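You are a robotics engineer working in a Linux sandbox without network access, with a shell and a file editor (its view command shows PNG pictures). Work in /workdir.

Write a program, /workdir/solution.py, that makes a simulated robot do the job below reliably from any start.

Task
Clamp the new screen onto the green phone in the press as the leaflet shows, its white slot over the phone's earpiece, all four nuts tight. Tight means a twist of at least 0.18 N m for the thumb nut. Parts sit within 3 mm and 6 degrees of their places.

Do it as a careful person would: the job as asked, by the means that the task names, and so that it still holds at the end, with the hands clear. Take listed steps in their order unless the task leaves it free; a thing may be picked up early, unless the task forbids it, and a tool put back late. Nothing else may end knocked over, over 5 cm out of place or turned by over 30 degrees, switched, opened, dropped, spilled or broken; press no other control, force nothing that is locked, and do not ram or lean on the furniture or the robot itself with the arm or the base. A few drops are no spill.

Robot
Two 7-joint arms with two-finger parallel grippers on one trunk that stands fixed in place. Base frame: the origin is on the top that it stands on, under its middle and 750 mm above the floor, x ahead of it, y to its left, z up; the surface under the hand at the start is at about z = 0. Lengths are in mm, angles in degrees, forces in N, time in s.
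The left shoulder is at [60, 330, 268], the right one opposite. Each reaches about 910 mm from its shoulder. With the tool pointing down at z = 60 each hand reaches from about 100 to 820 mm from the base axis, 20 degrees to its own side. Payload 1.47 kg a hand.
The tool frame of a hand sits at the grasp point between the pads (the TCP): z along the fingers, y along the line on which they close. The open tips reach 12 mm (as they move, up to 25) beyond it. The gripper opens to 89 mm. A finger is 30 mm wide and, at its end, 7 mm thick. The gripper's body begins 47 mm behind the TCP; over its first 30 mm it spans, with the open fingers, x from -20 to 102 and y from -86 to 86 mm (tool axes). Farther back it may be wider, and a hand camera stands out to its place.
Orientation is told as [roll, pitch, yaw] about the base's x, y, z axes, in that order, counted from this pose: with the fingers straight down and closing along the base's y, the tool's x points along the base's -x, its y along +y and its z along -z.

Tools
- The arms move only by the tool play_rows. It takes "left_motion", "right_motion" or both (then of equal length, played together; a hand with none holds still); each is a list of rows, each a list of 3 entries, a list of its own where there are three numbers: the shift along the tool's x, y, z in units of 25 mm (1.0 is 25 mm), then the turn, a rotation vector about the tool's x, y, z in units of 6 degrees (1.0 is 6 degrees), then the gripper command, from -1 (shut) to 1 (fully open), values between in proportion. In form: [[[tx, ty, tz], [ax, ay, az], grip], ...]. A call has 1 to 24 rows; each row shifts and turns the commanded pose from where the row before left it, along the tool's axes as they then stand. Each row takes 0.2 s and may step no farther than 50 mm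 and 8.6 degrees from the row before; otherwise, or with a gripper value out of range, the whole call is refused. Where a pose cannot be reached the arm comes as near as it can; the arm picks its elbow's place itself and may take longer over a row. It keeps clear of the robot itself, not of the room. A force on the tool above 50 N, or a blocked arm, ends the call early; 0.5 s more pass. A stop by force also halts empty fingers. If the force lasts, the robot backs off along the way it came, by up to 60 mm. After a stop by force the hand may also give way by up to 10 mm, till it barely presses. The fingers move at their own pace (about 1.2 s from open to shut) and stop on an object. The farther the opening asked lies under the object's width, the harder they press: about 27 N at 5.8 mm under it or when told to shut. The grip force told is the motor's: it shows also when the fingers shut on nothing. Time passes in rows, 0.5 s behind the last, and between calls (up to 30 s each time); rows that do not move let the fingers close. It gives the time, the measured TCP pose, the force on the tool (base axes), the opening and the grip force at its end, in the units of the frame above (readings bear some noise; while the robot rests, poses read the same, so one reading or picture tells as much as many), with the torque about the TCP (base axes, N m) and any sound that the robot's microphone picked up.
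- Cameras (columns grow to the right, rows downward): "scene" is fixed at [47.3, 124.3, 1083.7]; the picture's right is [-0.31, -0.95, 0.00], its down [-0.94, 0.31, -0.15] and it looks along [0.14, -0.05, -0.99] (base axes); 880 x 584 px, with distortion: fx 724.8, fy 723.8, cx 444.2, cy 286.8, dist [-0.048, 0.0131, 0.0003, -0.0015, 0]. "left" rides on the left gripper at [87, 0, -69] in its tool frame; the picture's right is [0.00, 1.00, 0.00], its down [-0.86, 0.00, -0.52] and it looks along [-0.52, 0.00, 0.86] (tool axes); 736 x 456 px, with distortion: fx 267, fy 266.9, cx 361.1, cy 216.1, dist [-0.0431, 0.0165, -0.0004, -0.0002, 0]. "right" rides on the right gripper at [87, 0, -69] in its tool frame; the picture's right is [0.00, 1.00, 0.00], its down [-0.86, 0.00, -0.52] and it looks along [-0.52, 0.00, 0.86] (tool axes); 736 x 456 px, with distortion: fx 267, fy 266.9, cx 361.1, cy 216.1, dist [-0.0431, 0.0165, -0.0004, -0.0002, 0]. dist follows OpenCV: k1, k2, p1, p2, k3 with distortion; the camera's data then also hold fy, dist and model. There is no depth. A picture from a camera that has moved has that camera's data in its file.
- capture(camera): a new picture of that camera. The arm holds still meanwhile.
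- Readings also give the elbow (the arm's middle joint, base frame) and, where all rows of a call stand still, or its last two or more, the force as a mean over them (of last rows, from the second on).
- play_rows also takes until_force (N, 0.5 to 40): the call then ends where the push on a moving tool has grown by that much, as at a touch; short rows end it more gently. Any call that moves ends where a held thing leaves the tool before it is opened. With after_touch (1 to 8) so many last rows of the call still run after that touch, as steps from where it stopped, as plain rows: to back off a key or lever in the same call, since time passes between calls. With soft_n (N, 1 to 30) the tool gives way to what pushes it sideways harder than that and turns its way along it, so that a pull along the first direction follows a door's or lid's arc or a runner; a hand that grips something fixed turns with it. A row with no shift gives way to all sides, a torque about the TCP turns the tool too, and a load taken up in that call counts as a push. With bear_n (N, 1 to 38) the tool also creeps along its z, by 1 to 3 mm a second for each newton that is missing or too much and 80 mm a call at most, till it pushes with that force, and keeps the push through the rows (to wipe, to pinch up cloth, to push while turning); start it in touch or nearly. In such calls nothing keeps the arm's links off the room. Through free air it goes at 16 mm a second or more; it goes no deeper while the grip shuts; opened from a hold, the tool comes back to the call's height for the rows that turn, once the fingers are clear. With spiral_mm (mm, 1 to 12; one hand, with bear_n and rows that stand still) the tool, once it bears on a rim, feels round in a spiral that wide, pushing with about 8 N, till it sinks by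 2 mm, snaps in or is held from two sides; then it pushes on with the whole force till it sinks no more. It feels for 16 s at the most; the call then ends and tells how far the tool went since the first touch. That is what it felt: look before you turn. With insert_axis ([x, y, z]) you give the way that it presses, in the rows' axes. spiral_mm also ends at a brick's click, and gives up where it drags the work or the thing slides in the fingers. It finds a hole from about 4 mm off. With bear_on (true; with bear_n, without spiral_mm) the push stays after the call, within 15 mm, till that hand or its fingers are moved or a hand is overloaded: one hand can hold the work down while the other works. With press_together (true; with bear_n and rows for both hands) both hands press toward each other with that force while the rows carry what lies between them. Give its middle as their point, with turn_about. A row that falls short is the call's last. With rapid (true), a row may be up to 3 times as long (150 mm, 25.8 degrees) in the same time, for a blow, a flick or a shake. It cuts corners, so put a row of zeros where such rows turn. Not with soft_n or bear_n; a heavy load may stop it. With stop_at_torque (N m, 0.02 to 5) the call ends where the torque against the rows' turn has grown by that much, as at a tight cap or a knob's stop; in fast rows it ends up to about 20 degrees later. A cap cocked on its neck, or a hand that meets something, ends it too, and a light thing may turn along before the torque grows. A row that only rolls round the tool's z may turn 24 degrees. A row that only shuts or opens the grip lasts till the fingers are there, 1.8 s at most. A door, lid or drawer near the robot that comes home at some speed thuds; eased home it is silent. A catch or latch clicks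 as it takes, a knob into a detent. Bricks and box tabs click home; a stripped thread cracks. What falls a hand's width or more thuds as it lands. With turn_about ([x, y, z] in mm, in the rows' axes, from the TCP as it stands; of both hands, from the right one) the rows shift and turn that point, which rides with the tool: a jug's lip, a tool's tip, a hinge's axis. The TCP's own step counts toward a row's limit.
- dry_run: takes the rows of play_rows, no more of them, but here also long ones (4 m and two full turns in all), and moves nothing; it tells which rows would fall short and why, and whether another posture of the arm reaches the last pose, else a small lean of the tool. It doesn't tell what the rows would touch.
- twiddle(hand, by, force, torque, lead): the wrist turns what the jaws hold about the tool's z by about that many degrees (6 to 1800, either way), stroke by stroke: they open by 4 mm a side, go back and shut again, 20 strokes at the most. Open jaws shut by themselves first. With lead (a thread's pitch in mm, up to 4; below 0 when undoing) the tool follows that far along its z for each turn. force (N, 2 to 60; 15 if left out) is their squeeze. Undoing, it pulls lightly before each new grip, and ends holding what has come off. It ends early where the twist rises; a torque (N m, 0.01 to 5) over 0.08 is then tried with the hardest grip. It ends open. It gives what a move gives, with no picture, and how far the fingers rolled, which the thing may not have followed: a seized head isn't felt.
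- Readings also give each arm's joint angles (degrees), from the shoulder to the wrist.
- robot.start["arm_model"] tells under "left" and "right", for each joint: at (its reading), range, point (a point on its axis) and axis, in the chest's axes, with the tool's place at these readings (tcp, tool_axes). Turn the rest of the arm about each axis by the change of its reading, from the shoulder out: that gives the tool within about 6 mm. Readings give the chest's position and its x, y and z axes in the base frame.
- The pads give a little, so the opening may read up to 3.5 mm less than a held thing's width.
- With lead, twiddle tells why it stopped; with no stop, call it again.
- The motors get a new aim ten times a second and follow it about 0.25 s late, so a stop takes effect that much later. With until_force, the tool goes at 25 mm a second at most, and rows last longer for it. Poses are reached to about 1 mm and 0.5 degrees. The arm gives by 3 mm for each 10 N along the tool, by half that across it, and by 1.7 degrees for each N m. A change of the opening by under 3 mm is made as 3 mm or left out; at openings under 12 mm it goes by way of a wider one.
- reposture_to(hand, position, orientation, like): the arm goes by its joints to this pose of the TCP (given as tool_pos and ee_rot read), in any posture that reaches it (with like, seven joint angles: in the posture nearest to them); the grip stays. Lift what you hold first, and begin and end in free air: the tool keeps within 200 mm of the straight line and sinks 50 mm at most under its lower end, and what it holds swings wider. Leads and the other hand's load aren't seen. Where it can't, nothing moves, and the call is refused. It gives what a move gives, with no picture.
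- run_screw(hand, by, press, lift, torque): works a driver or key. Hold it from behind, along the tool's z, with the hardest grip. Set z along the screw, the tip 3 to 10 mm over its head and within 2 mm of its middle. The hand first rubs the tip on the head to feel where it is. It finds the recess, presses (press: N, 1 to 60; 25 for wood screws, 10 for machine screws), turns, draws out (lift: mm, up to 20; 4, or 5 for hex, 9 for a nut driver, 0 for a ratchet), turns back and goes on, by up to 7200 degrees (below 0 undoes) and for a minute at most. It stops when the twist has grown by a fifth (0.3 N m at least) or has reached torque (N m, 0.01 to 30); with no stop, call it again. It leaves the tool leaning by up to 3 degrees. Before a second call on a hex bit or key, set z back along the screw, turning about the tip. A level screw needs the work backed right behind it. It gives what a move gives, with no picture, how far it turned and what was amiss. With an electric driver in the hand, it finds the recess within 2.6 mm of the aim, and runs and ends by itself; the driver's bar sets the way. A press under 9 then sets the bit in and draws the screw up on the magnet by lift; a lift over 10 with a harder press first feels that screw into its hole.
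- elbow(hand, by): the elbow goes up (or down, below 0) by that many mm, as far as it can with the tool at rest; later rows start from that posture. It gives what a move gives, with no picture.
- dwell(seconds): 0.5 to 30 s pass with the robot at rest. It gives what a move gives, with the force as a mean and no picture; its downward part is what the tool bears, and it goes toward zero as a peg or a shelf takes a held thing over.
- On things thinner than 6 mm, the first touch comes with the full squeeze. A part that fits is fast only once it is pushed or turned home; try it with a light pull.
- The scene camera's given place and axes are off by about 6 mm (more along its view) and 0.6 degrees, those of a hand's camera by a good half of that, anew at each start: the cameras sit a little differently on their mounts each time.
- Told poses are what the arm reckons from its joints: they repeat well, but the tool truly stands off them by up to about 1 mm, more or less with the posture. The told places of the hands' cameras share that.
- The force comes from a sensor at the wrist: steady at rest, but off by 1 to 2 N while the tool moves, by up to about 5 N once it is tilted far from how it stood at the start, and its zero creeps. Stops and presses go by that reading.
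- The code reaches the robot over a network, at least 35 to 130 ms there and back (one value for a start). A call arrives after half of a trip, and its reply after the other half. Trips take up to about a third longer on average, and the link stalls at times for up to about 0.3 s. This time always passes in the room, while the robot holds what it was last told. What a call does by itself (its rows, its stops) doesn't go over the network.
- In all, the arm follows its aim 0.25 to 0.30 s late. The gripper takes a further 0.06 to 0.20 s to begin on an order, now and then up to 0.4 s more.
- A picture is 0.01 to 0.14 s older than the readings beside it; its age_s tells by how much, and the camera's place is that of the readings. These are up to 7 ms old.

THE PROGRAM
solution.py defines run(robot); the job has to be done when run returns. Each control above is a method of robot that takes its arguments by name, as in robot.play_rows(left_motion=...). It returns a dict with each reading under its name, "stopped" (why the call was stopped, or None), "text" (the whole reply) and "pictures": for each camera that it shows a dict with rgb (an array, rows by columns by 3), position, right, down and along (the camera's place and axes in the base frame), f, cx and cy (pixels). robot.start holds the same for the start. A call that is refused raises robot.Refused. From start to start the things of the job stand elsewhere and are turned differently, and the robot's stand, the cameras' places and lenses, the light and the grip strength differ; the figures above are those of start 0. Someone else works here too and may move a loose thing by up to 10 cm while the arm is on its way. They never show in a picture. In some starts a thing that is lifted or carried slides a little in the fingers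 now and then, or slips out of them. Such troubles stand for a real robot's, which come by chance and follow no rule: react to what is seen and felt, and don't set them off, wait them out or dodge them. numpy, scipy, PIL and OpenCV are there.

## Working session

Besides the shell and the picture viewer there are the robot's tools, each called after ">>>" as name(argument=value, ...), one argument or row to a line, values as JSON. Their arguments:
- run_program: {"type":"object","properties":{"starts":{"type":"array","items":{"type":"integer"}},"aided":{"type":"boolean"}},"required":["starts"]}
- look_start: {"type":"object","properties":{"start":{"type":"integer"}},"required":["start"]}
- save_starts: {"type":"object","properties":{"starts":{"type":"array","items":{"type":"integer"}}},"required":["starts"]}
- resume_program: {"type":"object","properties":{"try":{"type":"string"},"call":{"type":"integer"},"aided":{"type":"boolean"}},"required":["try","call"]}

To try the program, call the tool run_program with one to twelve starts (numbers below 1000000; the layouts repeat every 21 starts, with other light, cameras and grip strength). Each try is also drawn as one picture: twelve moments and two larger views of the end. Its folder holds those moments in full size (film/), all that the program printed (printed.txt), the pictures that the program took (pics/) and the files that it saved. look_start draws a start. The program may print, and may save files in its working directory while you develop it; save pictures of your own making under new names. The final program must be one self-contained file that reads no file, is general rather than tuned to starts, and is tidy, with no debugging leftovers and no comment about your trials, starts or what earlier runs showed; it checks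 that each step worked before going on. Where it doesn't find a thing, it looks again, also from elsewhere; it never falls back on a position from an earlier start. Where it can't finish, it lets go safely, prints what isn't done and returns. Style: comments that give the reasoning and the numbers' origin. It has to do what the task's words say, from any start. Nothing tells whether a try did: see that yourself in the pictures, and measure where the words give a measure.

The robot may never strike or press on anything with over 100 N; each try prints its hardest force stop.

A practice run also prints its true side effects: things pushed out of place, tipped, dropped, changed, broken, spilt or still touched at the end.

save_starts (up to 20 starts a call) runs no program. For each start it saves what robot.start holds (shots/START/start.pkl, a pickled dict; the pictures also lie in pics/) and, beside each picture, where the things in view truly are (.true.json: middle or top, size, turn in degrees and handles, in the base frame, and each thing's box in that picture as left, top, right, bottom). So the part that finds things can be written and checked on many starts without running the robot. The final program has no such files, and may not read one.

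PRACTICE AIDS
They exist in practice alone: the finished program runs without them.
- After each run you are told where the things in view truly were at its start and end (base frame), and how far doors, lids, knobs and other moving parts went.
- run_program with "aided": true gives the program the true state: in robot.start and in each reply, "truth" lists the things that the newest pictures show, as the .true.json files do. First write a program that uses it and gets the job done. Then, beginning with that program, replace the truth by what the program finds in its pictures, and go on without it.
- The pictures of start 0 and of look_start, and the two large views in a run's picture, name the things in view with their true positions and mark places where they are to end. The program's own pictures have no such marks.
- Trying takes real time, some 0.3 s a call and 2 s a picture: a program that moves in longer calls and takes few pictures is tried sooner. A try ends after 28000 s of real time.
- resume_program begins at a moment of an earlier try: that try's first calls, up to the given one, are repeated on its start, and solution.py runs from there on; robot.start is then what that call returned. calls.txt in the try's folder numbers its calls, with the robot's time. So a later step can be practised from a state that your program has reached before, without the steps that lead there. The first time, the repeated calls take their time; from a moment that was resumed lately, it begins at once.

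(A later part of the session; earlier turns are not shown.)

```bash
cd /workdir; cat src/a_*.py src/b_*.py
```

```text
import collections
import functools
import itertools

import cv2
import numpy as np
from scipy import ndimage
from scipy.spatial import ConvexHull
from scipy.spatial.transform import Rotation


# --------------------------------------------------------------------------------------
# Poses: 4 x 4 matrices, in mm; angles are in degrees throughout.
# --------------------------------------------------------------------------------------

def frame(position=(0, 0, 0), axes=None):
    pose = np.eye(4)
    pose[:3, 3] = position
    if axes is not None:
        pose[:3, :3] = axes
    return pose


def shift(x=0.0, y=0.0, z=0.0):
    return frame((x, y, z))


def twist(motion):
    """A pose from six numbers: a shift and a rotation vector."""
    return frame(motion[:3], cv2.Rodrigues(np.radians(np.array(motion[3:], float)))[0])


def untwist(pose):
    return np.r_[pose[:3, 3], Rotation.from_matrix(pose[:3, :3]).as_rotvec(degrees=True)]


def turn(x=0.0, y=0.0, z=0.0):
    return twist((0, 0, 0, x, y, z))


def upright(x, y, yaw=0.0, z=0.0):
    return twist((x, y, z, 0, 0, yaw))


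def inverse(pose):
    return np.linalg.inv(pose)


def apply(pose, points):
    return np.asarray(points, float) @ pose[:3, :3].T + pose[:3, 3]


def place_of(pose):
    return pose[:3, 3]


def yaw_of(pose):
    return np.degrees(np.arctan2(pose[1, 0], pose[0, 0]))


def lean_of(pose):
    """How far a pose's z axis is from the vertical, up or down."""
    return np.degrees(np.arccos(min(1.0, abs(pose[2, 2]))))


def wrap(angle, period=360.0):
    return (angle + period / 2) % period - period / 2


def norm(vectors):
    return np.linalg.norm(vectors, axis=-1)


def unit(vectors):
    return vectors / np.maximum(norm(vectors), 1e-9)[..., None]


def apart(a, b):
    """The distance and the angle between two poses."""
    step = untwist(inverse(a) @ b)
    return norm(step[:3]), norm(step[3:])


def blend(a, b, share):
    return a @ twist(share * untwist(inverse(a) @ b))


def ramp(value, zero, one):
    """A soft threshold: 0 at `zero` and beyond, 1 at `one` and beyond."""
    return np.clip((value - zero) / (one - zero), 0, 1)


# The tool with its fingers straight down, from which the robot counts its orientation.
DOWN = turn(y=180)


def tool_pose(position, roll_pitch_yaw):
    return frame(position, Rotation.from_euler('xyz', roll_pitch_yaw, degrees=True).as_matrix()) @ DOWN


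def roll_pitch_yaw(pose):
    return Rotation.from_matrix((pose @ DOWN)[:3, :3]).as_euler('xyz', degrees=True)


# --------------------------------------------------------------------------------------
# Shapes. All sizes were measured in close pictures of the kit and of the hand.
# --------------------------------------------------------------------------------------

def oblong(length, width, radius=0.0, at=(0, 0)):
    """The outline of a rectangle with rounded corners, anticlockwise."""
    points = []
    for k, (sx, sy) in enumerate(((1, 1), (-1, 1), (-1, -1), (1, -1))):
        for angle in np.radians(90 * k + np.linspace(0, 90, 4 if radius else 1)):
            points.append((sx * (length / 2 - radius) + radius * np.cos(angle),
                           sy * (width / 2 - radius) + radius * np.sin(angle)))
    return np.array(points) + at


def disc(diameter, at=(0, 0), sides=24):
    """A polygon whose sides, where edges are sampled, touch the circle."""
    angles = np.arange(sides) * 2 * np.pi / sides
    return diameter / 2 / np.cos(np.pi / sides) * np.c_[np.cos(angles), np.sin(angles)] + at


def at_height(outline, z):
    return np.c_[outline, np.full(len(outline), float(z))]


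def prism(outline, low, high):
    return np.r_[at_height(outline, low), at_height(outline, high)]


class Shape:
    """Convex solids, which hide and obstruct, and samples of the edges that pictures show.

    An edge sample is a point, the edge's direction, the normals of the two faces that meet
    there, and 1 if the edge is sharp or 0 if it shows only as an outline.
    """

    def __init__(self, spacing=4.0):
        self.spacing = spacing
        self.corners, self.planes = [], []
        self.edges = np.zeros((0, 13))

    def solid(self, corners):
        self.corners.append(corners)
        self.planes.append(np.unique(ConvexHull(corners).equations.round(6), axis=0))
        return self

    def edge(self, a, b, normal1, normal2, sharp=1):
        # Long edges are sampled more thinly, so that short ones keep their say in a fit.
        count = int(np.clip(round(norm(b - a) / self.spacing), 1, 14))
        points = a + (b - a) * ((np.arange(count) + 0.5) / count)[:, None]
        rest = np.r_[unit(b - a), normal1, normal2, sharp]
        self.edges = np.r_[self.edges, np.c_[points, np.tile(rest, (count, 1))]]

    def walls(self, *levels):
        """The edges of an upright body that is given as (outline, z) from its foot up."""
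        rings = [at_height(outline, z) for outline, z in levels]
        count = len(rings[0])
        sides = [unit(np.cross(np.roll(a, -1, 0) - a, b - a)) for a, b in zip(rings, rings[1:])]
        faces = [np.tile((0, 0, -1), (count, 1))] + sides + [np.tile((0, 0, 1), (count, 1))]
        for k, ring in enumerate(rings):
            for i in range(count):
                j = (i + 1) % count
                if faces[k][i] @ faces[k + 1][i] < 0.99:
                    self.edge(ring[i], ring[j], faces[k][i], faces[k + 1][i])
                if k and ring[0, 2] - rings[k - 1][0, 2] > 3:
                    self.edge(rings[k - 1][j], ring[j], faces[k][i], faces[k][j],
                              faces[k][i] @ faces[k][j] < 0.5)
        return self

    def body(self, *levels):
        return self.solid(np.concatenate([at_height(*level) for level in levels])).walls(*levels)

    def block(self, outline, low, high):
        return self.body((outline, low), (outline, high))

    def mark(self, outline, z, facing=1):
        """The rim of a hole or of a patch on a face that looks up (or down)."""
        rim = at_height(outline, z)
        for a, b in zip(rim, np.roll(rim, -1, 0)):
            self.edge(a, b, (0, 0, facing), (0, 0, facing))
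        return self

    def hides(self, eye, points):
        """Which of the points lie in or behind a solid, seen from `eye` (all in own axes)."""
        hidden = np.zeros(len(points), bool)
        for planes in self.planes:
            # Shrunk by 0.3 mm, so that a solid doesn't hide the edges on its own faces.
            start = planes[:, :3] @ eye + planes[:, 3] + 0.3
            rate = (points - eye) @ planes[:, :3].T
            rate[abs(rate) < 1e-9] = 1e-9
            enter = np.where(rate < 0, -start / rate, 0).max(1)
            leave = np.where(rate > 0, -start / rate, 1).min(1)
            hidden |= np.maximum(enter, 0) < np.minimum(leave, 1)
        return hidden


BASE_TOP, PEG_TOP, STUD_TOP = 14.0, 27.0, 64.0
CORNERS = ((1, 1), (-1, 1), (-1, -1), (1, -1))
PEGS = np.array(CORNERS) * (75.5, 40.5)
STUDS = np.array(CORNERS) * (40.0, 48.0)


def press_shape():
    shape = Shape().block(oblong(190, 130, 6), 0, BASE_TOP)
    for peg, stud in zip(PEGS, STUDS):
        shape.body((oblong(8, 8, at=peg), BASE_TOP), (oblong(8, 8, at=peg), PEG_TOP - 2),
                   (oblong(6, 6, at=peg), PEG_TOP))
        shape.body((disc(7.5, stud, 12), BASE_TOP), (disc(7.5, stud, 12), STUD_TOP - 2),
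                   (disc(6, stud, 12), STUD_TOP))
    return shape


def stop_shape():
    """A square socket at the origin; its arms reach along -x and -y and are chamfered inside."""
    def outline(inner):
        return np.array([(8, 8), (-8, 8), (-8, 1), (-24, 1), (-24, inner), (inner, inner),
                         (inner, -24), (1, -24), (1, -8), (8, -8)], float)
    shape = Shape(2.5).walls((outline(-8), 0), (outline(-8), 16.6), (outline(-5.6), 19))
    for block in (oblong(16, 16), oblong(25, 9, at=(-11.5, -3.5)), oblong(9, 25, at=(-3.5, -11.5))):
        shape.solid(np.r_[prism(block, 0, 16.6), at_height(np.where(block == -8, -5.6, block), 19)])
    return shape.mark(oblong(8.4, 8.4), 19).mark(oblong(8.4, 8.4), 0, -1)


def holed(shape, diameter, height, places=((0, 0),)):
    for at in places:
        shape.mark(disc(diameter, at, 16), height).mark(disc(diameter, at, 16), 0, -1)
    return shape


PANEL, BATTERY = oblong(104, 54, at=(-7.7, 0)), oblong(24, 14, at=(-31.7, 0))
EARPIECE, SLOT = oblong(5, 18, at=(57.7, 0)), oblong(3.2, 18, at=(57.8, 0))
SHAPES = {
    'press': press_shape(),
    'stop': stop_shape(),
    'pad': Shape().block(oblong(132, 62, 4), 0, 6),
    'phone': Shape().block(oblong(134, 64, 7), 0, 8).mark(PANEL, 6.5).mark(BATTERY, 6.5).mark(EARPIECE, 6.5),
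    'screen': Shape().block(oblong(131, 61, 6), 0, 2).mark(SLOT, 2),
    'plate': Shape().block(oblong(132, 62, 4), 0, 10),
    'bar': holed(Shape().block(oblong(124, 24), 0, 12), 10, 12, ((48, 0), (-48, 0))),
    'washer': holed(Shape().block(disc(20), 0, 4), 9, 4),
    'nut': holed(Shape().block(disc(16), 0, 6).block(disc(28), 6, 16), 8.8, 16),
}

OPEN = 89.0


def tip_reach(opening):
    """How far the tips stand beyond the TCP: the fingers swing on links of 55 mm."""
    return np.sqrt(55 ** 2 - ((opening - 17.9) / 2) ** 2) - 29.6


def finger_sections(opening):
    """A finger's sections from its tip up, as (half width, inner y, outer y, z) at both ends."""
    y, z = opening / 2, tip_reach(opening)
    return (((15, y, y + 7.5, z), (15, y, y + 7.5, z - 7)),
            ((15, y, y + 14, z - 7), (15, y, y + 17, z - 42)),
            ((19, y, y + 17, z - 42), (19, y, y + 36, z - 62)),
            ((19, y, y + 36, z - 62), (19, min(y, 20), y + 42, -77)))


@functools.lru_cache(maxsize=None)
def hand_shape(opening, margin=1.5):
    """What of the hand its own camera sees, grown by a margin, in the tool frame."""
    shape = Shape().solid(prism(oblong(66 + 2 * margin, 120), -140, margin - 47))
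    for side in (1, -1):
        for section in finger_sections(opening):
            shape.solid(np.array([(sx * (half + margin), side * y, z + grow * margin)
                                  for (half, inner, outer, z), grow in zip(section, (1, -1))
                                  for sx in (1, -1) for y in (inner - margin, outer + margin)]))
    return shape
```

```bash
cd /workdir; cat src/c_*.py src/d_*.py
```

```text
# --------------------------------------------------------------------------------------
# Pictures, and fitting shapes to their edges.
# --------------------------------------------------------------------------------------

# A hand's camera in the tool frame, as the robot's readings give it.
CAMERA = frame((87, 0, -70), np.array([(0, 1, 0), (-0.8560, 0, -0.5170), (-0.5170, 0, 0.8560)]).T)


class Mount:
    """What is learnt of a hand's camera: how it sits, how the arm stands off, how it sees the wood."""

    def __init__(self):
        self.camera, self.arm = np.eye(4), np.eye(4)
        self.known = False
        self.wood = None


class View:
    """A picture of a hand's camera."""

    def __init__(self, picture, mount, opening):
        self.rgb = picture['rgb']
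        axes = np.array([picture['right'], picture['down'], picture['along']]).T
        self.told = frame(picture['position'], Rotation.from_matrix(axes).as_matrix())
        self.mount, self.opening = mount, opening
        self.focal = np.array([picture['f'], picture.get('fy', picture['f'])])
        self.centre = np.array([picture['cx'], picture['cy']])
        self.distortion = picture.get('dist', (0, 0, 0, 0, 0))
        # Blur mixes light, not pixel values: only in linear light does an edge stay in its place.
        self.light = cv2.GaussianBlur((self.rgb.astype(np.float32) / 255) ** 2.2, (0, 0), 0.6)
        self.cache = {}

    @property
    def pose(self):
        return self.mount.arm @ self.told @ self.mount.camera

    @property
    def tool(self):
        return self.mount.arm @ self.told @ inverse(CAMERA)

    @property
    def hand(self):
        """The hand as a thing that hides others; widely, while the camera's place on it is unsure."""
        return hand_shape(round(self.opening), 1.5 if self.mount.known else 6.0), self.tool

    def pixels(self, points, camera=None):
        """Where points of the base frame show; those behind the camera fall far outside."""
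        camera = self.pose if camera is None else camera
        seen = (points - camera[:3, 3]) @ camera[:3, :3]
        depth = np.maximum(seen[..., 2], 1e-3)
        x, y = seen[..., 0] / depth, seen[..., 1] / depth
        k1, k2, p1, p2, k3 = self.distortion
        r = np.minimum(x * x + y * y, 4.0)
        radial = 1 + r * (k1 + r * (k2 + r * k3))
        bent = np.stack([x * radial + 2 * p1 * x * y + p2 * (r + 2 * x * x),
                         y * radial + p1 * (r + 2 * y * y) + 2 * p2 * x * y], -1)
        return np.clip(self.centre + self.focal * bent, -1e4, 1e4)

    def within(self, pixels, margin=4):
        size = np.array(self.rgb.shape[1::-1])
        return ((pixels > margin) & (pixels < size - 1 - margin)).all(-1)

    def cover(self, things):
        """A picture that is 1 where the things, each a (shape, pose), stand."""
        mask = np.zeros(self.rgb.shape[:2], np.uint8)
        camera = self.pose
        for shape, pose in things:
            for corners in shape.corners:
                # Filled with points, as the lens bends long edges and parts may lie behind it.
                pairs = corners[:, None] + (corners - corners[:, None]) * np.linspace(0, 0.5, 5)[:, None, None, None]
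                points = apply(pose, (pairs if len(corners) <= 8 else corners).reshape(-1, 3))
                points = points[(points - place_of(camera)) @ camera[:3, 2] > 10]
                if len(points):
                    fill(mask, self.pixels(points, camera))
        return mask

    @property
    def open_view(self):
        """1 where the picture isn't taken up by the hand."""
        if self.cache.get('known') != self.mount.known:
            self.cache.update(known=self.mount.known, open=1 - self.cover([self.hand]).astype(np.float32))
        return self.cache['open']

    @property
    def tints(self):
        """Red over green, blue over green and brightness, as logarithms: shade changes only the last."""
        red, green, blue = cv2.split(np.log(self.light + 0.004))
        return np.dstack([red - green, blue - green, (red + green + blue) / 3])

    def colour(self, name):
        """How much each pixel looks like that stuff, from 0 to 1."""
        if name not in self.cache:
            self.cache.update(colours(*cv2.split(self.tints - self.mount.wood)))
        return self.cache[name]


def colours(red, blue, bright):
    """Sorts tints that are taken relative to the table's wood, which undoes a camera's colour cast.

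    As (red, blue) the stuffs lie at: yellow plastic and brass (0, -1.4), the pad (1.5, 0), the bars
    (-2, 1.9), the press (-0.85, 0.8), and all that is white, grey or black (-0.45, 0.6). The
    thresholds run about midway between them. Brass that glares drifts to (-0.55, 0), and the wood's
    grain runs out to (0.18, -0.32).
    """
    grain = np.clip((0.18 * red - 0.32 * blue) / 0.135, -0.3, 1)
    wood = ramp(np.hypot(red - 0.18 * grain, blue + 0.32 * grain), 0.32, 0.18)
    # Light and dark are judged against the wood nearby, since the lighting is uneven.
    bright = bright - cv2.blur(wood * bright, (101, 101)) / (cv2.blur(wood, (101, 101)) + 0.05)
    grey = ramp(np.hypot(red + 0.55, blue - 0.7), 0.6, 0.4)
    teal = grey * ramp(red, -0.55, -0.7) * ramp(bright, -2.0, -1.4)
    orange = ramp(red, 0.35, 0.55) * ramp(red, 1.3, 1.1) * ramp(blue, 0.0, -0.2)
    found = {
        'wood': wood,
        'yellow': ramp(-blue - 1.2 * np.clip(red, -0.55, 0), 0.42, 0.75) * ramp(red, 0.9, 0.6),
        'red': ramp(red, 0.8, 1.15) * ramp(blue, -0.6, -0.35),
        'blue': ramp(blue, 1.1, 1.45),
        'teal': teal,
        'orange': orange,
        'dark': grey * ramp(bright, -1.0, -1.6),
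        'light': grey * ramp(bright, -1.5, -0.9),
        'white': grey * ramp(red, -0.7, -0.55) * ramp(bright, -0.5, 0.2),
        'grey': np.maximum(grey, orange),
    }
    return {name: share.astype(np.float32) for name, share in found.items()}


def fill(mask, pixels):
    cv2.fillConvexPoly(mask, cv2.convexHull((16 * pixels).round().astype(np.int32)), 1, shift=4)


def sample(image, pixels, outside=0.0, smooth=cv2.INTER_LINEAR):
    """The image's values at an array of pixel places of two dimensions."""
    return cv2.remap(image, pixels.astype(np.float32), None, smooth,
                     borderMode=cv2.BORDER_CONSTANT, borderValue=(outside,) * 4)


def hidden_by(things, eye, points):
    hidden = np.zeros(len(points), bool)
    for shape, pose in things:
        back = inverse(pose)
        hidden |= shape.hides(apply(back, eye), apply(back, points))
    return hidden


class Sight:
    """The edges of one shape that one view shows, and where the picture has them."""

    def __init__(self, view, shape, pose, others=()):
        self.view = view
        eye = place_of(view.pose)
        own_eye = apply(inverse(pose), eye)
        edges = shape.edges
        toward = unit(own_eye - edges[:, :3])
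        facing1, facing2 = (toward * edges[:, 6:9]).sum(1), (toward * edges[:, 9:12]).sum(1)
        shows = ((facing1 > 0) != (facing2 > 0)) | ((edges[:, 12] > 0) & (np.maximum(facing1, facing2) > 0))
        self.outline = ((facing1 > 0) != (facing2 > 0))[shows]
        edges = edges[shows]
        points = apply(pose, edges[:, :3])
        clear = ~shape.hides(own_eye, edges[:, :3]) | (edges[:, 6:9] == edges[:, 9:12]).all(1)
        total = clear.sum()
        clear &= view.within(view.pixels(points)) & ~hidden_by([view.hand, *others], eye, points)
        self.share = clear.sum() / max(total, 1)
        self.points, self.ways, self.outline = edges[clear, :3], edges[clear, 3:6], self.outline[clear]
        self.weight = np.zeros(len(self.points))

    def seek(self, pose, camera, reach):
        """Finds each sample's edge in the picture, at most `reach` pixels across from it."""
        view = self.view
        pixels = view.pixels(apply(pose, self.points), camera)
        along = unit(view.pixels(apply(pose, self.points + 0.1 * self.ways), camera) - pixels)
        self.across = along[:, ::-1] * (-1, 1)
        steps = np.arange(-reach - 1, reach + 1.01, 0.5)
        lines = pixels[:, None] + self.across[:, None] * steps[:, None]
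        profile = sum(sample(view.light, lines + k * along[:, None], smooth=cv2.INTER_CUBIC) for k in (-1, 0, 1)) / 3
        # The step in the light, relative to the light there: about 1 for a plain edge.
        slope = norm(profile[:, 2:] - profile[:, :-2]) * 4 / (abs(profile.mean((1, 2)))[:, None] + 0.006) ** 0.75
        before, here, after, steps = slope[:, :-2], slope[:, 1:-1], slope[:, 2:], steps[2:-2]
        merit = np.where((here >= before) & (here > after), here * np.exp(-(steps / reach) ** 2), 0)
        best = np.arange(len(merit)), merit.argmax(1)
        bend = np.minimum(before[best] - 2 * here[best] + after[best], -1e-6)
        offset = steps[best[1]] + 0.25 * (before[best] - after[best]) / bend
        strength = np.where(merit[best] > 0, here[best], 0)
        self.weight = np.where(strength > 0.3, np.minimum(strength / 1.5, 1), 0)
        self.found = pixels + self.across * np.clip(offset, -reach, reach)[:, None]

    def misses(self, pose, camera):
        return ((self.view.pixels(apply(pose, self.points), camera) - self.found) * self.across).sum(1)


def adjust(sights, poses, spread, reaches):
    """Finds the numbers x for which the shapes' edges lie best on the pictures' edges.

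    poses(x) gives a (shape's pose, camera's pose) for each sight. `spread` is how far each
    number is expected to be from zero; zero holds it. The search narrows through `reaches`.
    """
    spread = np.array(spread, float)
    x, free = np.zeros(len(spread)), np.flatnonzero(spread)
    used = [k for k, sight in enumerate(sights) if len(sight.points)]

    def misses(x):
        pairs = poses(x)
        return np.concatenate([sights[k].misses(*pairs[k]) for k in used])

    for reach in reaches if used else ():
        pairs = poses(x)
        for k in used:
            sights[k].seek(*pairs[k], reach)
        trust = np.concatenate([sights[k].weight for k in used]) ** 2
        miss = misses(x)
        slopes = np.array([(misses(x + 0.01 * np.eye(len(x))[i]) - miss) / 0.01 for i in free]).T
        step = np.zeros(len(free))
        for _ in range(5):
            # Cauchy weights shed the samples that found another edge. A sample counts as good to a
            # pixel only, because neighbouring samples share their errors.
            weight = trust / (1 + ((miss + slopes @ step) / (reach / 4)) ** 2)
            prior = spread[free] ** -2.0
            step = -np.linalg.solve(slopes.T @ (slopes * weight[:, None]) + np.diag(prior),
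                                    slopes.T @ (weight * miss) + prior * x[free])
        x[free] += step
    return x


def agreement(sights, pose):
    """The share of the edges in view that the pictures have within a pixel of their place."""
    hits = []
    for sight in sights:
        if len(sight.points):
            sight.seek(pose, None, 2.0)
            hits.append((sight.weight > 0) & (abs(sight.misses(pose, None)) < 0.9))
    return np.concatenate(hits).mean() if hits else 0.0


# --------------------------------------------------------------------------------------
# Finding parts: colour gives places, silhouettes give the rough pose, edges the fine one.
# --------------------------------------------------------------------------------------

COLOUR = {'press': 'teal', 'stop': 'yellow', 'pad': 'red', 'phone': 'grey', 'screen': 'grey',
          'plate': 'grey', 'bar': 'blue', 'washer': 'white', 'nut': 'yellow'}
HEIGHT = {kind: max(corners[:, 2].max() for corners in shape.corners) for kind, shape in SHAPES.items()}
# The screen lies on a stand and the washers on a rail, unless they have fallen; all else lies on the table.
LEVELS = {'screen': (12.0, 0.0), 'washer': (10.0, 0.0)}
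# The part of the table that the arms reach, as (x from, x to, y from, y to).
TABLE = (-40.0, 660.0, -680.0, 780.0)


def grid(box, step, z=0.0):
    x, y = np.meshgrid(np.arange(box[0], box[1], step), np.arange(box[2], box[3], step), indexing='ij')
    return np.dstack([x, y, np.full(x.shape, z)])


def learn_wood(mount, views):
    """Most of the table in front of the robot is bare, so the median tint there is the wood's."""
    points = grid((0, 470, -450, 550), 10)
    tints = []
    for view in views:
        pixels = view.pixels(points)
        tints.append(sample(view.tints, pixels)[sample(view.open_view, pixels) > 0.99])
    mount.wood = np.median(np.concatenate(tints), 0).astype(np.float32)


def top_view(views, names, box, step, z):
    """The colours on the plane z as seen from above. Near and steep views count most; glare, the
    arms and all that is far off the plane show elsewhere in each view and are outvoted."""
    points = grid(box, step, z)
    total, sums = 1e-12, dict.fromkeys(names, 0.0)
    for view in views:
        pixels, ray = view.pixels(points), place_of(view.pose) - points
        weight = sample(view.open_view, pixels) * (ray[..., 2] / norm(ray)) ** 2 / norm(ray) ** 2
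        total = total + weight
        for name in names:
            sums[name] = sums[name] + weight * sample(view.colour(name), pixels)
    return {name: (sums[name] / total).astype(np.float32) for name in names}


def spots(image, wood, box, step, size, count, rim=6.0):
    """The best places, as (merit, x, y, yaw), for a patch of that size with wood round it.

    The size is a length and a width, or a diameter.
    """
    half = int((np.hypot(*np.resize(size, 2)) / 2 + rim) / step) + 2
    x, y = np.mgrid[-half:half + 1, -half:half + 1] * step
    yaws = range(0, 180, 5) if len(size) == 2 else (0,)
    merits = []
    for yaw in np.radians(yaws):
        along, across = x * np.cos(yaw) + y * np.sin(yaw), y * np.cos(yaw) - x * np.sin(yaw)
        out = (np.maximum(abs(along) - size[0] / 2, abs(across) - size[1] / 2) if len(size) == 2
               else np.hypot(x, y) - size[0] / 2)
        inside, around = out < -1, (out > 1.5) & (out < 1.5 + rim)
        # Other things round it count half as much against it as its own colour does.
        merits.append(cv2.filter2D(image, -1, inside / inside.sum())
                      - cv2.filter2D((image + 1 - wood) / 2, -1, around / around.sum()))
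    best, which = np.max(merits, 0), np.argmax(merits, 0)
    peaks = np.argwhere((best == ndimage.maximum_filter(best, int(1.5 * min(size) / step))) & (best > 0.25))
    found = [(best[i, j], box[0] + i * step, box[2] + j * step, yaws[which[i, j]]) for i, j in peaks]
    return sorted(found, reverse=True)[:count]


class Silhouette:
    """Tells for many poses of a part how well its outline covers its colour in one view."""

    def __init__(self, view, kind, pose, others=(), room=20.0):
        self.view, self.camera, self.shape = view, view.pose, SHAPES[kind]
        self.corners = np.concatenate(self.shape.corners)
        self.cuts = np.cumsum([len(corners) for corners in self.shape.corners])[:-1]
        near = apply(pose, self.corners)[:, None] + room * np.r_[np.eye(3), -np.eye(3)]
        pixels = view.pixels(near).reshape(-1, 2)
        self.origin, far = pixels.min(0).clip(-300, 1000), pixels.max(0).clip(-300, 1000)
        # Some 100 pixels across are enough for a rough pose, and keep the search quick.
        self.step = max(0.7, (far - self.origin).max() / 110)
        patch = self.origin + grid((0, far[1] - self.origin[1] + 1, 0, far[0] - self.origin[0] + 1),
                                   self.step)[..., 1::-1]
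        shown = view.open_view * (1 - view.cover(others)) if others else view.open_view
        self.shown = sample(shown, patch)
        self.votes = self.shown * (2 * sample(view.colour(COLOUR[kind]), patch) - 1)
        self.area = max(self.mask(pose).sum(), 1)

    def mask(self, pose):
        mask = np.zeros(self.votes.shape, np.uint8)
        pixels = (self.view.pixels(apply(pose, self.corners), self.camera) - self.origin) / self.step
        for piece in np.split(pixels, self.cuts):
            fill(mask, piece)
        return mask

    def merit(self, pose):
        return self.votes[self.mask(pose) > 0].sum() / self.area

    def match(self, pose):
        """The share of the part's colour inside its outline less that just outside: 1 at best."""
        mask = self.mask(pose)
        around = cv2.dilate(mask, np.ones((7, 7), np.uint8)) > cv2.dilate(mask, np.ones((3, 3), np.uint8))
        inside, outside = (self.votes[where].sum() / max(self.shown[where].sum(), 1) for where in (mask > 0, around))
        return (inside - outside) / 2


def climb(merit, pose, steps, halvings=3):
    """Improves a pose by trying the given steps (each a twist, in its own axes) to and fro."""
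    best, steps = merit(pose), np.array(steps, float)
    for _ in range(halvings):
        for _ in range(8):
            before = best
            for step in np.r_[steps, -steps]:
                value = merit(pose @ twist(step))
                if value > best:
                    best, pose = value, pose @ twist(step)
            if best == before:
                break
        steps = steps / 2
    return best, pose


def best_views(views, pose, count=4):
    """The views that show a place nearest and most from above."""
    point = place_of(pose)
    showing = [view for view in views if sample(view.open_view, view.pixels(point)[None, None])[0, 0] > 0.5]
    return sorted(showing, key=lambda view: norm(place_of(view.pose) - point))[:count]


def fit_edges(kind, pose, views, others=(), spread=(3, 3, 0, 0, 0, 4), reaches=(3, 2, 1.5, 1.5)):
    """The pose near the given one that the edges ask for, and how well they agree with it."""
    sights = [Sight(view, SHAPES[kind], pose, others) for view in views]
    x = adjust(sights, lambda x: [(pose @ twist(x), None)] * len(sights), spread, reaches)
    return pose @ twist(x), agreement(sights, pose @ twist(x))


def fit_lying(kind, pose, views, others=(), any_yaw=False):
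    """Fits a part that lies level near `pose`; gives its pose and a grade from 0 to 1."""
    views = best_views(views, pose)
    if not views:
        return pose, 0.0
    outlines = [Silhouette(view, kind, pose, others) for view in views]

    def merit(pose):
        return sum(outline.merit(pose) for outline in outlines)

    middle = shift(-5, -5) if kind == 'stop' else np.eye(4)
    seeds = [pose]
    if any_yaw and kind == 'stop':
        seeds = sorted((pose @ turn(z=yaw) @ inverse(middle) for yaw in range(0, 360, 20)), key=merit)[-4:]
    steps = [(3, 0, 0, 0, 0, 0), (0, 3, 0, 0, 0, 0)]
    if kind not in ('nut', 'washer'):
        steps.append((0, 0, 0, 0, 0, 10 if kind == 'stop' else 3))
    pose = max((climb(merit, seed, steps) for seed in seeds), key=lambda pair: pair[0])[1]
    if kind in ('phone', 'screen') and heading(kind, pose, views) < 0:
        pose = pose @ turn(z=180)
    # Until the cameras are calibrated, their pictures disagree by more than edges can bridge.
    pose, edges = fit_edges(kind, pose, views, others) if views[0].mount.known else (pose, 1.0)
    colour = np.mean([outline.match(pose) for outline in outlines])
    return pose, max(colour, 0) ** 2 * edges


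def patch_means(views, image, pose, outline, z):
    """The mean of image(view) over the middle of an oblong on a part, for each view that shows it."""
    spread = np.linspace(0.2, 0.8, 5)
    low, high = outline.min(0), outline.max(0)
    points = apply(pose, at_height(low + (high - low) * list(itertools.product(spread, spread)), z))
    means = []
    for view in views:
        pixels = view.pixels(points)[None]
        shown = sample(view.open_view, pixels)
        means.append((sample(image(view), pixels) * shown).sum() / shown.sum() if shown.mean() > 0.6 else np.nan)
    return np.array(means)


def face_match(kind, pose, views):
    """How much the upper face looks like that kind's, from 0 to 1."""
    def share(name, outline, pick=np.median):
        means = patch_means(views, lambda view: view.colour(name), pose, outline, HEIGHT[kind])
        return pick(means[means >= 0]) if (means >= 0).any() else 0.0

    if kind == 'phone':
        return max(share('orange', BATTERY), share('dark', oblong(4, 50, at=(49.5, 0)))) * share('light', PANEL)
    if kind == 'plate':
        return min(share('light', oblong(16, 50, at=(x, 0))) for x in (-56, -32, 0, 32, 56)) ** 2
    # Glass glares in some views, but not in all.
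    return share('dark', oblong(100, 50), max)


def heading(kind, pose, views):
    """Above 0 if the phone's earpiece or the screen's slot is at the pose's +x end, below 0 if not.

    Both are pale strips on black: the number is by how much such a strip stands out from both of
    its sides at this end rather than at the other, as a logarithm of the light.
    """
    def strip(end):
        middle, *sides = (np.log(0.004 + patch_means(views, lambda view: view.light[..., 1].copy(), end,
                                                     oblong(1.5, 18, at=(x, 0)), HEIGHT[kind]))
                          for x in (57.8, 52.0, 63.0))
        rise = middle - np.maximum(*sides)
        return max(rise[rise == rise], default=0.0)
    return max(strip(pose), 0) - max(strip(pose @ turn(z=180)), 0)


SIZES = {'teal': (190, 130), 'red': (132, 62), 'grey': (132, 62), 'blue': (124, 24), 'yellow': (27,), 'white': (20,)}


def candidates(kinds, views, box=TABLE, others=(), step=2.0):
    """All places in the box that look like one of these kinds, as (grade, kind, pose), best first."""
    names = {COLOUR[kind] for kind in kinds}
    top = top_view(views, names | {'wood'}, box, step, 9.0)
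    found = []
    for name in names:
        for _, x, y, yaw in spots(top[name], top['wood'], box, step, SIZES[name], 12 if len(SIZES[name]) == 1 else 6):
            rivals = []
            for kind, level in ((kind, level) for kind in COLOUR if COLOUR[kind] == name for level in LEVELS.get(kind, (0,))):
                pose, grade = fit_lying(kind, upright(x, y, yaw, level), views, others, True)
                if name == 'grey':
                    grade *= face_match(kind, pose, best_views(views, pose))
                rivals.append((grade, kind, pose))
            found.append(max(rivals, key=lambda rival: rival[0]))
    return sorted((entry for entry in found if entry[1] in kinds), key=lambda entry: -entry[0])


def choose(found, wanted, standing=(), least=0.15):
    """The best candidates, as many of each kind as `wanted` says, and none on another or on a standing thing."""
    chosen = []
    for grade, kind, pose in sorted(found, key=lambda entry: entry[1] != 'press'):
        above = place_of(pose)[None] * (1, 1, 0)
        if (grade > least and sum(kind == taken for taken, _ in chosen) < wanted[kind] and not hidden_by(
                [*standing, *((SHAPES[k], p) for k, p in chosen)], above[0] + (0, 0, 500), above + (0, 0, 0.5)).any()):
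            chosen.append((kind, pose))
    return chosen


def calibrate(mounts, views, things, reaches):
    """Fits the cameras' mounts and the places of things, each a (kind, pose), to all views at once.

    The spreads are those of the robot's description: a camera sits some mm and a third of a
    degree off its told place, more along its view, and an arm stands off by up to a millimetre.
    """
    sights = [(k, Sight(view, SHAPES[kind], pose)) for k, (kind, pose) in enumerate(things)
              for view in views if view.within(view.pixels(place_of(pose)))]
    sights = [(k, sight) for k, sight in sights if sight.share > 0.6]
    first = 9 * len(mounts)

    def state(x):
        return ({mount: (mount.arm @ shift(*x[9 * i + 6:9 * i + 9]), mount.camera @ twist(x[9 * i:9 * i + 6]))
                 for i, mount in enumerate(mounts)},
                [pose @ upright(*x[first + 3 * k:first + 3 * k + 3]) for k, (_, pose) in enumerate(things)])

    def poses(x):
        fitted, places = state(x)
        cameras = {view: fitted[view.mount][0] @ view.told @ fitted[view.mount][1] for view in views}
        return [(places[k], cameras[sight.view]) for k, sight in sights]

    spread = [4, 4, 7, 0.5, 0.5, 0.5, 0.7, 0.7, 0.7] * len(mounts) + [5, 5, 5] * len(things)
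    fitted, places = state(adjust([sight for _, sight in sights], poses, spread, reaches))
    for mount in mounts:
        mount.arm, mount.camera = fitted[mount]
        mount.known = True
    return [(kind, pose) for (kind, _), pose in zip(things, places)]
```

```bash
cd /workdir; cat src/e_*.py src/f_*.py
```

```text
# --------------------------------------------------------------------------------------
# The room that is free: a map of heights over the table.
# --------------------------------------------------------------------------------------

CELL = 2.0
CELLS = grid(TABLE, CELL)
# What can't be seen over counts as this tall: the leaflet's top, the tallest thing within reach.
TALL = 265.0
# The camera mast, measured in the pictures: a round foot, and a plate on it that points ahead.
MAST = (Shape().solid(prism(disc(98), 0, 65)).solid(prism(oblong(190, 52, at=(-18, 2)), 0, 106))
        .solid(prism(oblong(70, 32, at=(-22, 0)), 0, TALL)))
# An arm's foot: a thin flange under a column.
FOOT = Shape().solid(prism(disc(128), 0, 14)).solid(prism(disc(96), 0, TALL))


def cells_of(points):
    return (points[..., :2] - (TABLE[0], TABLE[2])) / CELL


def stamp(heights, things):
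    """A copy of the map with the things, each a (shape, pose), standing on it."""
    heights = heights.copy()
    for shape, pose in things:
        for corners in shape.corners:
            points, mask = apply(pose, corners), np.zeros(heights.shape, np.uint8)
            fill(mask, cells_of(points)[:, ::-1])
            np.maximum(heights, mask * np.float32(points[:, 2].max()), out=heights)
    return heights


def carve(views, things):
    """The heights of whatever else stands on the table, the things being known.

    A point is free if views see bare wood or a known thing through it. This errs on the tall side.
    """
    clear = []
    for view in views:
        bare = np.maximum(view.colour('wood') > 0.8, cv2.dilate(view.cover(things), np.ones((7, 7))))
        # Small patches don't count: print and shiny metal can have the wood's colour too.
        clear.append(view.open_view * cv2.morphologyEx(bare, cv2.MORPH_OPEN, np.ones((11, 11))))
    levels = (2, 20, 32, 46, 62, 80, 100, 125, 155, 190, 225, TALL)
    heights, solid = np.zeros(CELLS.shape[:2], np.float32), True
    for low, high in zip(levels, levels[1:]):
        votes = sum(sample(image, view.pixels(CELLS + (0, 0, low))) for view, image in zip(views, clear))
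        solid = solid & (votes < (0.9 if low == levels[0] else 1.9))
        heights[solid] = high
    return heights


def lean_leaflets(heights):
    """Cuts the leaflets down to their true shape: from a long straight foot they lean back at 60 degrees."""
    x = CELLS[:, 0, 0]
    deep = ndimage.minimum_filter1d(heights > 0, 40, axis=0, origin=-20) & (x > 400)[:, None]
    front = np.where(deep.any(0), x[deep.argmax(0)], 0)
    usual = ndimage.median_filter(front, 101)
    runs, count = ndimage.label((abs(front - usual) <= 6) & (front > 410))
    for run in range(1, count + 1):
        columns = np.flatnonzero(runs == run)
        if len(columns) * CELL > 100:
            span = slice(max(columns[0] - 8, 0), columns[-1] + 9)
            foot = front[columns].min()
            heights[x >= foot, span] = np.minimum(8 + np.tan(np.radians(60)) * (x[x >= foot, None] - foot), TALL)
    return heights


def open_ends(heights):
    """Where the wood ends along a straight line right across the map, the table ends. A hand may
    reach out over that edge, though nothing can be laid down there."""
    taken = (heights[30:280] > 0).mean(0)
    for side in (1, -1):
        for column in np.flatnonzero((taken[::side][3:] > 0.97) & (taken[::side][:-3] < 0.3)) + 3:
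            beyond = heights[:, ::side][:, column - 3:column + 45]
            beyond[beyond == TALL] = 0.1
    return heights


def widen(heights, by):
    size = 2 * int(np.ceil(by / CELL)) + 1
    return cv2.dilate(heights, cv2.getStructuringElement(cv2.MORPH_ELLIPSE, (size, size)))


def lattice(xs, ys, zs):
    return np.array(list(itertools.product(xs, ys, zs)), float)


@functools.lru_cache(maxsize=None)
def hand_points(opening):
    """Points on the fingers' ends, and on the rest of the hand and the wrist, in the tool frame."""
    tips, rest = [], []
    for k, (low, high) in enumerate(finger_sections(opening)):
        for share in (0, 0.5):
            half, inner, outer, z = np.add(low, share * np.subtract(high, low))
            ys = np.linspace(inner, outer, 3 if k < 2 else 4)
            (tips if k < 2 else rest).append(lattice(np.linspace(-half, half, 7 if k < 2 else 3), np.r_[ys, -ys], [z]))
    rest.append(lattice(np.linspace(-36, 36, 5), np.linspace(-52, 52, 7), (-47, -100, -150)))
    rest.append(lattice(np.linspace(50, 104, 4), (-22, 0, 22), (-50, -95)))
    rest += [at_height(disc(84, sides=12), z) for z in (-190, -230, -270)]
    return np.concatenate(tips), np.concatenate(rest)


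def underside(kind):
    """Points on a part, near enough to each other that no stud on the widened map gets between them."""
    corners = np.concatenate(SHAPES[kind].corners)
    low, high = corners.min(0), corners.max(0)
    return lattice(*(np.linspace(a, b, int((b - a) / 18) + 2) for a, b in zip(low, high)))


class Room:
    """Tells how far a hand is from what stands on the table."""

    def __init__(self, heights):
        self.bare, self.near, self.wide = heights, widen(heights, 3), widen(heights, 10)

    def headroom(self, heights, points, poses):
        """For each pose, how far the points stay above the map; below 0 they are in something."""
        places = points @ np.swapaxes(poses[:, :3, :3], 1, 2) + poses[:, None, :3, 3]
        cells = np.clip(cells_of(places).round().astype(int), 0, np.array(heights.shape) - 1)
        return (places[..., 2] - heights[cells[..., 0], cells[..., 1]]).min(1)

    def fits(self, poses, width, play, tight=False):
        """Whether a hand can come straight down to these poses and close on that width from so much
        play on each side: the fingers closely, the rest with room."""
        (tips, rest), (closing, _) = hand_points(round(width + 2 * play)), hand_points(round(width + play))
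        return ((self.headroom(self.bare if tight else self.near, np.r_[tips, closing], poses) > -0.5)
                & (self.headroom(self.near if tight else self.wide, rest, poses) > 4))

    def clearance(self, poses, opening, load=np.zeros((0, 3)), closely=False):
        """The headroom of a travelling hand, with the points of its load."""
        return self.headroom(self.bare if closely else self.wide, np.concatenate([*hand_points(round(opening)), load]), poses)


# --------------------------------------------------------------------------------------
# The arms: their postures, and moving them.
# --------------------------------------------------------------------------------------

class Setback(Exception):
    """A step didn't work out; the job looks again and goes on from what it finds."""


class OutOfReach(Setback):
    """The arm can't do what was planned; nothing has changed on the table."""


# Balls that stand for an arm: 2 for its column, 5 from the shoulder to the elbow, 4 on to the wrist, and
# 7 in the tool frame for the hand. Their radii give the distances that the robot keeps, as dry_run tells them.
HAND_BALLS = np.array([(0, 0, -240), (0, 0, -165), (0, 41, -75), (0, -41, -75), (87, 0, -70), (0, 22, 0), (0, -22, 0)])
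RADII = np.array([63, 63, 63, 55, 55, 60, 65, 65, 65, 62, 80, 82, 75, 48, 48, 22, 25, 25])


class Links:
    """An arm's kinematics from the robot's own model, for many postures at once."""

    def __init__(self, model, chest):
        self.at, self.range = np.array(model['at']), np.array(model['range'])
        self.axes = unit(np.array(model['axis'])) @ chest[:3, :3].T
        self.points = apply(chest, model['point'])
        self.tool = chest @ frame(model['tcp'], np.array(model['tool_axes']).T)
        self.cross = np.cross(np.eye(3), self.axes[:, None])
        self.shoulder = self.points[0]

    def forward(self, joints):
        """The tool's poses, and a point on each joint's axis with that axis."""
        angles = np.radians(joints - self.at)[..., None, None]
        turns = np.eye(3) + np.sin(angles) * self.cross + (1 - np.cos(angles)) * (self.cross @ self.cross)
        rotation, offset = np.tile(np.eye(3), (len(joints), 1, 1)), np.zeros((len(joints), 3))
        points, axes = [], []
        for k, point in enumerate(self.points):
            points.append(rotation @ point + offset)
            axes.append(rotation @ self.axes[k])
            rotation = rotation @ turns[:, k]
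            offset = points[-1] - rotation @ point
        poses = np.tile(np.eye(4), (len(joints), 1, 1))
        poses[:, :3, :3], poses[:, :3, 3] = rotation, offset
        return poses @ self.tool, np.stack(points, 1), np.stack(axes, 1)

    def solve(self, goals, joints, rounds):
        """Moves each posture to its goal by the least joint motion; also tells which got there."""
        low, high = self.range[:, 0] + 3, self.range[:, 1] - 3
        for done in range(rounds + 1):
            poses, points, axes = self.forward(joints)
            # A radian of the tool's turn counts as 250 mm, the length of the hand from the wrist.
            turning = Rotation.from_matrix(goals[:, :3, :3] @ np.swapaxes(poses[:, :3, :3], 1, 2)).as_rotvec()
            error = np.c_[goals[:, :3, 3] - poses[:, :3, 3], 250 * turning]
            if done == rounds or norm(error).max() < 1:
                return joints, norm(error) < 2
            effect = np.concatenate([np.cross(axes, poses[:, None, :3, 3] - points), 250 * axes], 2)
            for _ in range(2):
                square = np.swapaxes(effect, 1, 2) @ effect + 100 * np.eye(6)
                step = np.degrees(effect @ np.linalg.solve(square, error[..., None]))[..., 0]
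                # A joint that is at its limit and would go on is left out, and the others try again.
                effect = effect * ~((joints <= low) & (step < 0) | (joints >= high) & (step > 0))[..., None]
            joints = np.clip(joints + step / np.maximum(abs(step).max(1, keepdims=True) / 30, 1), low, high)

    def balls(self, joints):
        """The centres of the balls that stand for the arm; see RADII."""
        poses, points, _ = self.forward(joints)
        column = np.broadcast_to(self.shoulder - np.outer((180, 90), (0, 0, 1)), (len(joints), 2, 3))
        upper = np.linspace(points[:, 1], points[:, 2], 5, axis=1)
        fore = np.linspace(points[:, 3], points[:, 4], 5, axis=1)[:, 1:]
        hand = poses[:, None, :3, 3] + HAND_BALLS @ np.swapaxes(poses[:, :3, :3], 1, 2)
        return np.concatenate([column, upper, fore, hand], 1)

    def gap(self, joints, strangers):
        """How far each posture keeps the arm from itself and from the strangers, which are balls too."""
        balls = self.balls(joints)
        own = norm(balls[:, 9:, None] - balls[:, None, :6]) - RADII[9:, None] - RADII[:6]
        other = norm(balls[:, 4:, None] - strangers[:, :3]) - RADII[4:, None] - strangers[:, 3]
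        return np.minimum(own.min((1, 2)), other.min((1, 2)))

    def strain(self, joints, strangers):
        """How awkward each posture is: 0 for a relaxed one, infinite for one that isn't clear."""
        gap = self.gap(joints, strangers)
        margin = np.minimum(joints - self.range[:, 0], self.range[:, 1] - joints)
        strain = ((ramp(margin, 25, 0) ** 2).sum(1) * 2 + ramp(gap, 25, 0) ** 2 * 5
                  + (joints[:, 2] / 90) ** 2 + (joints[:, 4] / 120) ** 2 + 3 * ramp(joints[:, 5], 15, 0)
                  # Nearly stretched out, the arm can't lift straight up.
                  + 3 * ramp(joints[:, 3], 45, 20))
        return np.where(gap > 0, strain, np.inf)

    def postures(self, goals, strangers):
        """The easiest posture for each goal, and its strain."""
        # Seeds: the plain posture and, for goals near the arm's own foot, the elbow swung to either
        # side; each with the hand at three turns.
        kinds = np.array([(0, 0, 0, 120, 0, 60), (30, -25, -30, 160, -20, 45), (-30, -25, 30, 160, 20, 45)], float)
        goals = np.array(goals)
        away = goals[:, :3, 3] - self.shoulder
        bearing = np.degrees(np.arctan2(away[:, 1], away[:, 0])) * self.axes[0, 2]
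        near = norm(away[:, :2]) < 260
        tries = [(k, np.r_[seed[0] + bearing[k], seed[1:], roll]) for k in np.flatnonzero(norm(away[:, :2]) < 900)
                 for seed in (kinds if near[k] else kinds[:1]) for roll in (-120, 0, 120)]
        best, least = np.zeros((len(goals), 7)), np.full(len(goals), np.inf)
        if tries:
            owners, seeds = map(np.array, zip(*tries))
            joints, reached = self.solve(goals[owners], seeds, 25)
            for k, posture, strain in zip(owners, joints, np.where(reached, self.strain(joints, strangers), np.inf)):
                if strain < least[k]:
                    best[k], least[k] = posture, strain
        return best, least


def raised(pose, by):
    return shift(z=by) @ pose


def at_least(pose, z):
    return raised(pose, max(z - pose[2, 3], 0))


# From this high over a grasp the camera sees all of a part between the fingers.
HOVER = 75.0
# The pole that carries the scene camera leans back from the mast's plate; as balls (x, y, z, radius).
POLE = np.linspace((-2, 0, 104, 35), (-110, 0, 583, 35), 12)


class Arm:
    """One arm and its camera. `aim` is the pose that the robot was last told, as well as it is known."""

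    def __init__(self, robot, side, readings):
        self.robot, self.side, self.readings = robot, side, readings
        chest = frame(readings['chest position'], np.array(readings['chest axes']).T)
        self.links, self.mount = Links(readings['arm_model'][side], chest), Mount()
        self.skew, self.asked = np.eye(4), OPEN
        self.aim = self.pose
        # Parked, the hand is out to its own side, far enough for the upper arm to stand straight up.
        out = 1 if side == 'left' else -1
        self.rest = upright(*self.links.shoulder[:2] + (260, 370 * out), 180 + 55 * out, TALL + 75) @ DOWN
        self.rest_posture = self.links.postures([self.rest], POLE)[0]
        self.strangers = POLE
        self.parked = False

    def reading(self, name):
        return self.readings[f'{self.side}_{name}']

    @property
    def pose(self):
        return self.mount.arm @ tool_pose(self.reading('tool_pos'), self.reading('ee_rot')) @ self.skew

    @property
    def joints(self):
        return np.array(self.reading('joint angles'))

    @property
    def opening(self):
        return self.reading('gripper_width')

    def call(self, tool, **arguments):
        """Moves by one of the robot's tools; tells why it stopped early or was refused, if so."""
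        self.parked = False
        try:
            self.readings.update(getattr(self.robot, tool)(**arguments))
        except self.robot.Refused as refusal:
            self.readings['stopped'] = f'refused: {refusal}'
        return self.readings['stopped']

    def look(self):
        view = View(self.robot.capture(camera=self.side)['pictures'][self.side], self.mount, self.opening)
        # The camera's told pose and the tool's differ by some tenths of a mm. Parts are measured
        # from the camera, so the tool is reckoned from there too.
        change = inverse(self.pose) @ view.tool
        self.skew, self.aim = self.skew @ change, self.aim @ change
        return view

    def rows(self, poses, step, turn_step):
        rows, here = [], self.aim
        for pose in poses:
            distance, angle = apart(here, pose)
            count = int(max(distance / step, angle / turn_step)) + 1
            for there in [blend(here, pose, k / count) for k in range(1, count + 1)]:
                motion, here = untwist(inverse(here) @ there), there
                rows.append([(motion[:3] / 25).tolist(), (motion[3:] / 6).tolist(), 2 * self.asked / OPEN - 1])
        return rows

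    def play(self, rows, **options):
        for first in range(0, len(rows), 24):
            stopped = self.call('play_rows', **{f'{self.side}_motion': rows[first:first + 24]}, **options)
            if stopped:
                self.aim = self.pose
                return stopped
        return None

    def attempt(self, *poses, step=30.0, **options):
        """Goes through the poses in straight lines; tells whether it got to the last."""
        if self.play(self.rows(poses, step, 8.0), **options):
            return False
        distance, angle = apart(poses[-1], self.pose)
        reached = distance < 4 and angle < 2
        # Each move lands with a scatter of some 0.4 mm that doesn't last, so only half of a miss is believed.
        self.aim = blend(poses[-1], self.pose, 0.5) if reached else self.pose
        return reached

    def move(self, *poses, **options):
        if not self.attempt(*poses, **options):
            raise Setback(f'the {self.side} hand did not get where it should ({self.readings["stopped"]})')

    def can_follow(self, poses):
        """The robot's own word on whether its rows get through these poses from here."""
        poses = [poses[k] for k in np.unique(np.linspace(0, len(poses) - 1, 24).round().astype(int))]
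        try:
            return 'short' not in self.robot.dry_run(**{f'{self.side}_motion': self.rows(poses, 1e3, 1e3)})['text']
        except self.robot.Refused:
            return False

    def set_opening(self, opening):
        self.asked = float(np.clip(opening, 0, OPEN))
        if abs(self.opening - self.asked) > 1:
            self.play(self.rows([self.aim], 1, 1))

    def swing(self, posture, pose=None):
        """Goes to a posture by the joints, unless the robot refuses. It strays at most 200 mm from the
        straight line and 50 mm under it, so a swing that comes near those bounds is made in halves."""
        way = self.links.forward(np.linspace(self.joints, posture, 21))[0]
        places = way[:, :3, 3]
        if (norm(places - np.linspace(places[0], places[-1], 21)).max() > 130
                or places[:, 2].min() < places[[0, -1], 2].min() - 30):
            return self.swing((self.joints + posture) / 2) and self.swing(posture, pose)
        pose = way[-1] if pose is None else pose
        told = inverse(self.mount.arm) @ pose @ inverse(self.skew)
        stopped = self.call('reposture_to', hand=self.side, position=place_of(told).tolist(),
                            orientation=roll_pitch_yaw(told).tolist(), like=posture.tolist())
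        self.aim = self.pose
        return not stopped and apart(pose, self.pose)[0] < 10

    def approaches(self, goals):
        """The easiest posture for each goal, and its strain there or on coming down to it from above."""
        postures, strains = self.links.postures(goals, self.strangers)
        above, reached = self.links.solve(raised(goals, HOVER), postures, 8)
        return postures, np.maximum(strains, np.where(reached, self.links.strain(above, self.strangers), np.inf))

    def drawn_in(self, pose):
        """The pose moved to where the arm turns freely: 340 mm from the shoulder, over all that stands."""
        out = (place_of(pose) - self.links.shoulder) * (1, 1, 0)
        return at_least(frame(340 * unit(out) - out) @ pose, TALL + 75)

    def routes(self, goal, posture, room):
        """Free ways to over a goal, as (poses, postures): direct and low ones first, then high and drawn-in ones."""
        for first, last, drawn_in in ((110, 110, 0), (170, 110, 0), (170, 170, 0), (110, 110, 1), (170, 170, 1),
                                      (240, 240, 1), (TALL + 75, TALL + 75, 0), (TALL + 75, 110, 1), (110, TALL + 75, 1)):
            start, end = at_least(self.aim, first), at_least(goal, last)
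            stations = [start, self.drawn_in(start), self.drawn_in(end), end] if drawn_in else [start, end]
            seeds = np.repeat([self.joints, posture], len(stations) // 2, 0)
            postures, reached = self.links.solve(np.array(stations), seeds, 20)
            way = np.concatenate([np.linspace(a, b, 30) for a, b in zip(postures, postures[1:])])
            # Between its ends the swing may differ from this guess, and is given more room.
            spare = np.minimum(np.sin(np.linspace(0, np.pi, len(way))) * 5, 1)
            if (reached.all() and (self.links.gap(way, self.strangers) > 15 * spare - 15).all()
                    and (room.clearance(self.links.forward(way)[0], self.opening) >= 30 * spare).all()):
                yield stations, postures

    def travel(self, goal, posture, room):
        """Takes the empty hand to a pose. A way that the robot gives up is planned anew from where it ended."""
        for skip in range(3):
            for stations, postures in itertools.islice(self.routes(goal, posture, room), skip, skip + 1):
                if apart(self.aim, stations[0])[0] > 2:
                    self.attempt(stations[0], step=45)
                if all(map(self.swing, postures[1:], stations[1:])) and (
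                        apart(stations[-1], goal)[0] < 2 or self.attempt(goal, step=45)):
                    return
        raise OutOfReach(f'there is no free way for the {self.side} hand')

    def park(self, room):
        if not self.parked:
            self.travel(self.rest, self.rest_posture[0], room)
            self.parked = True
```

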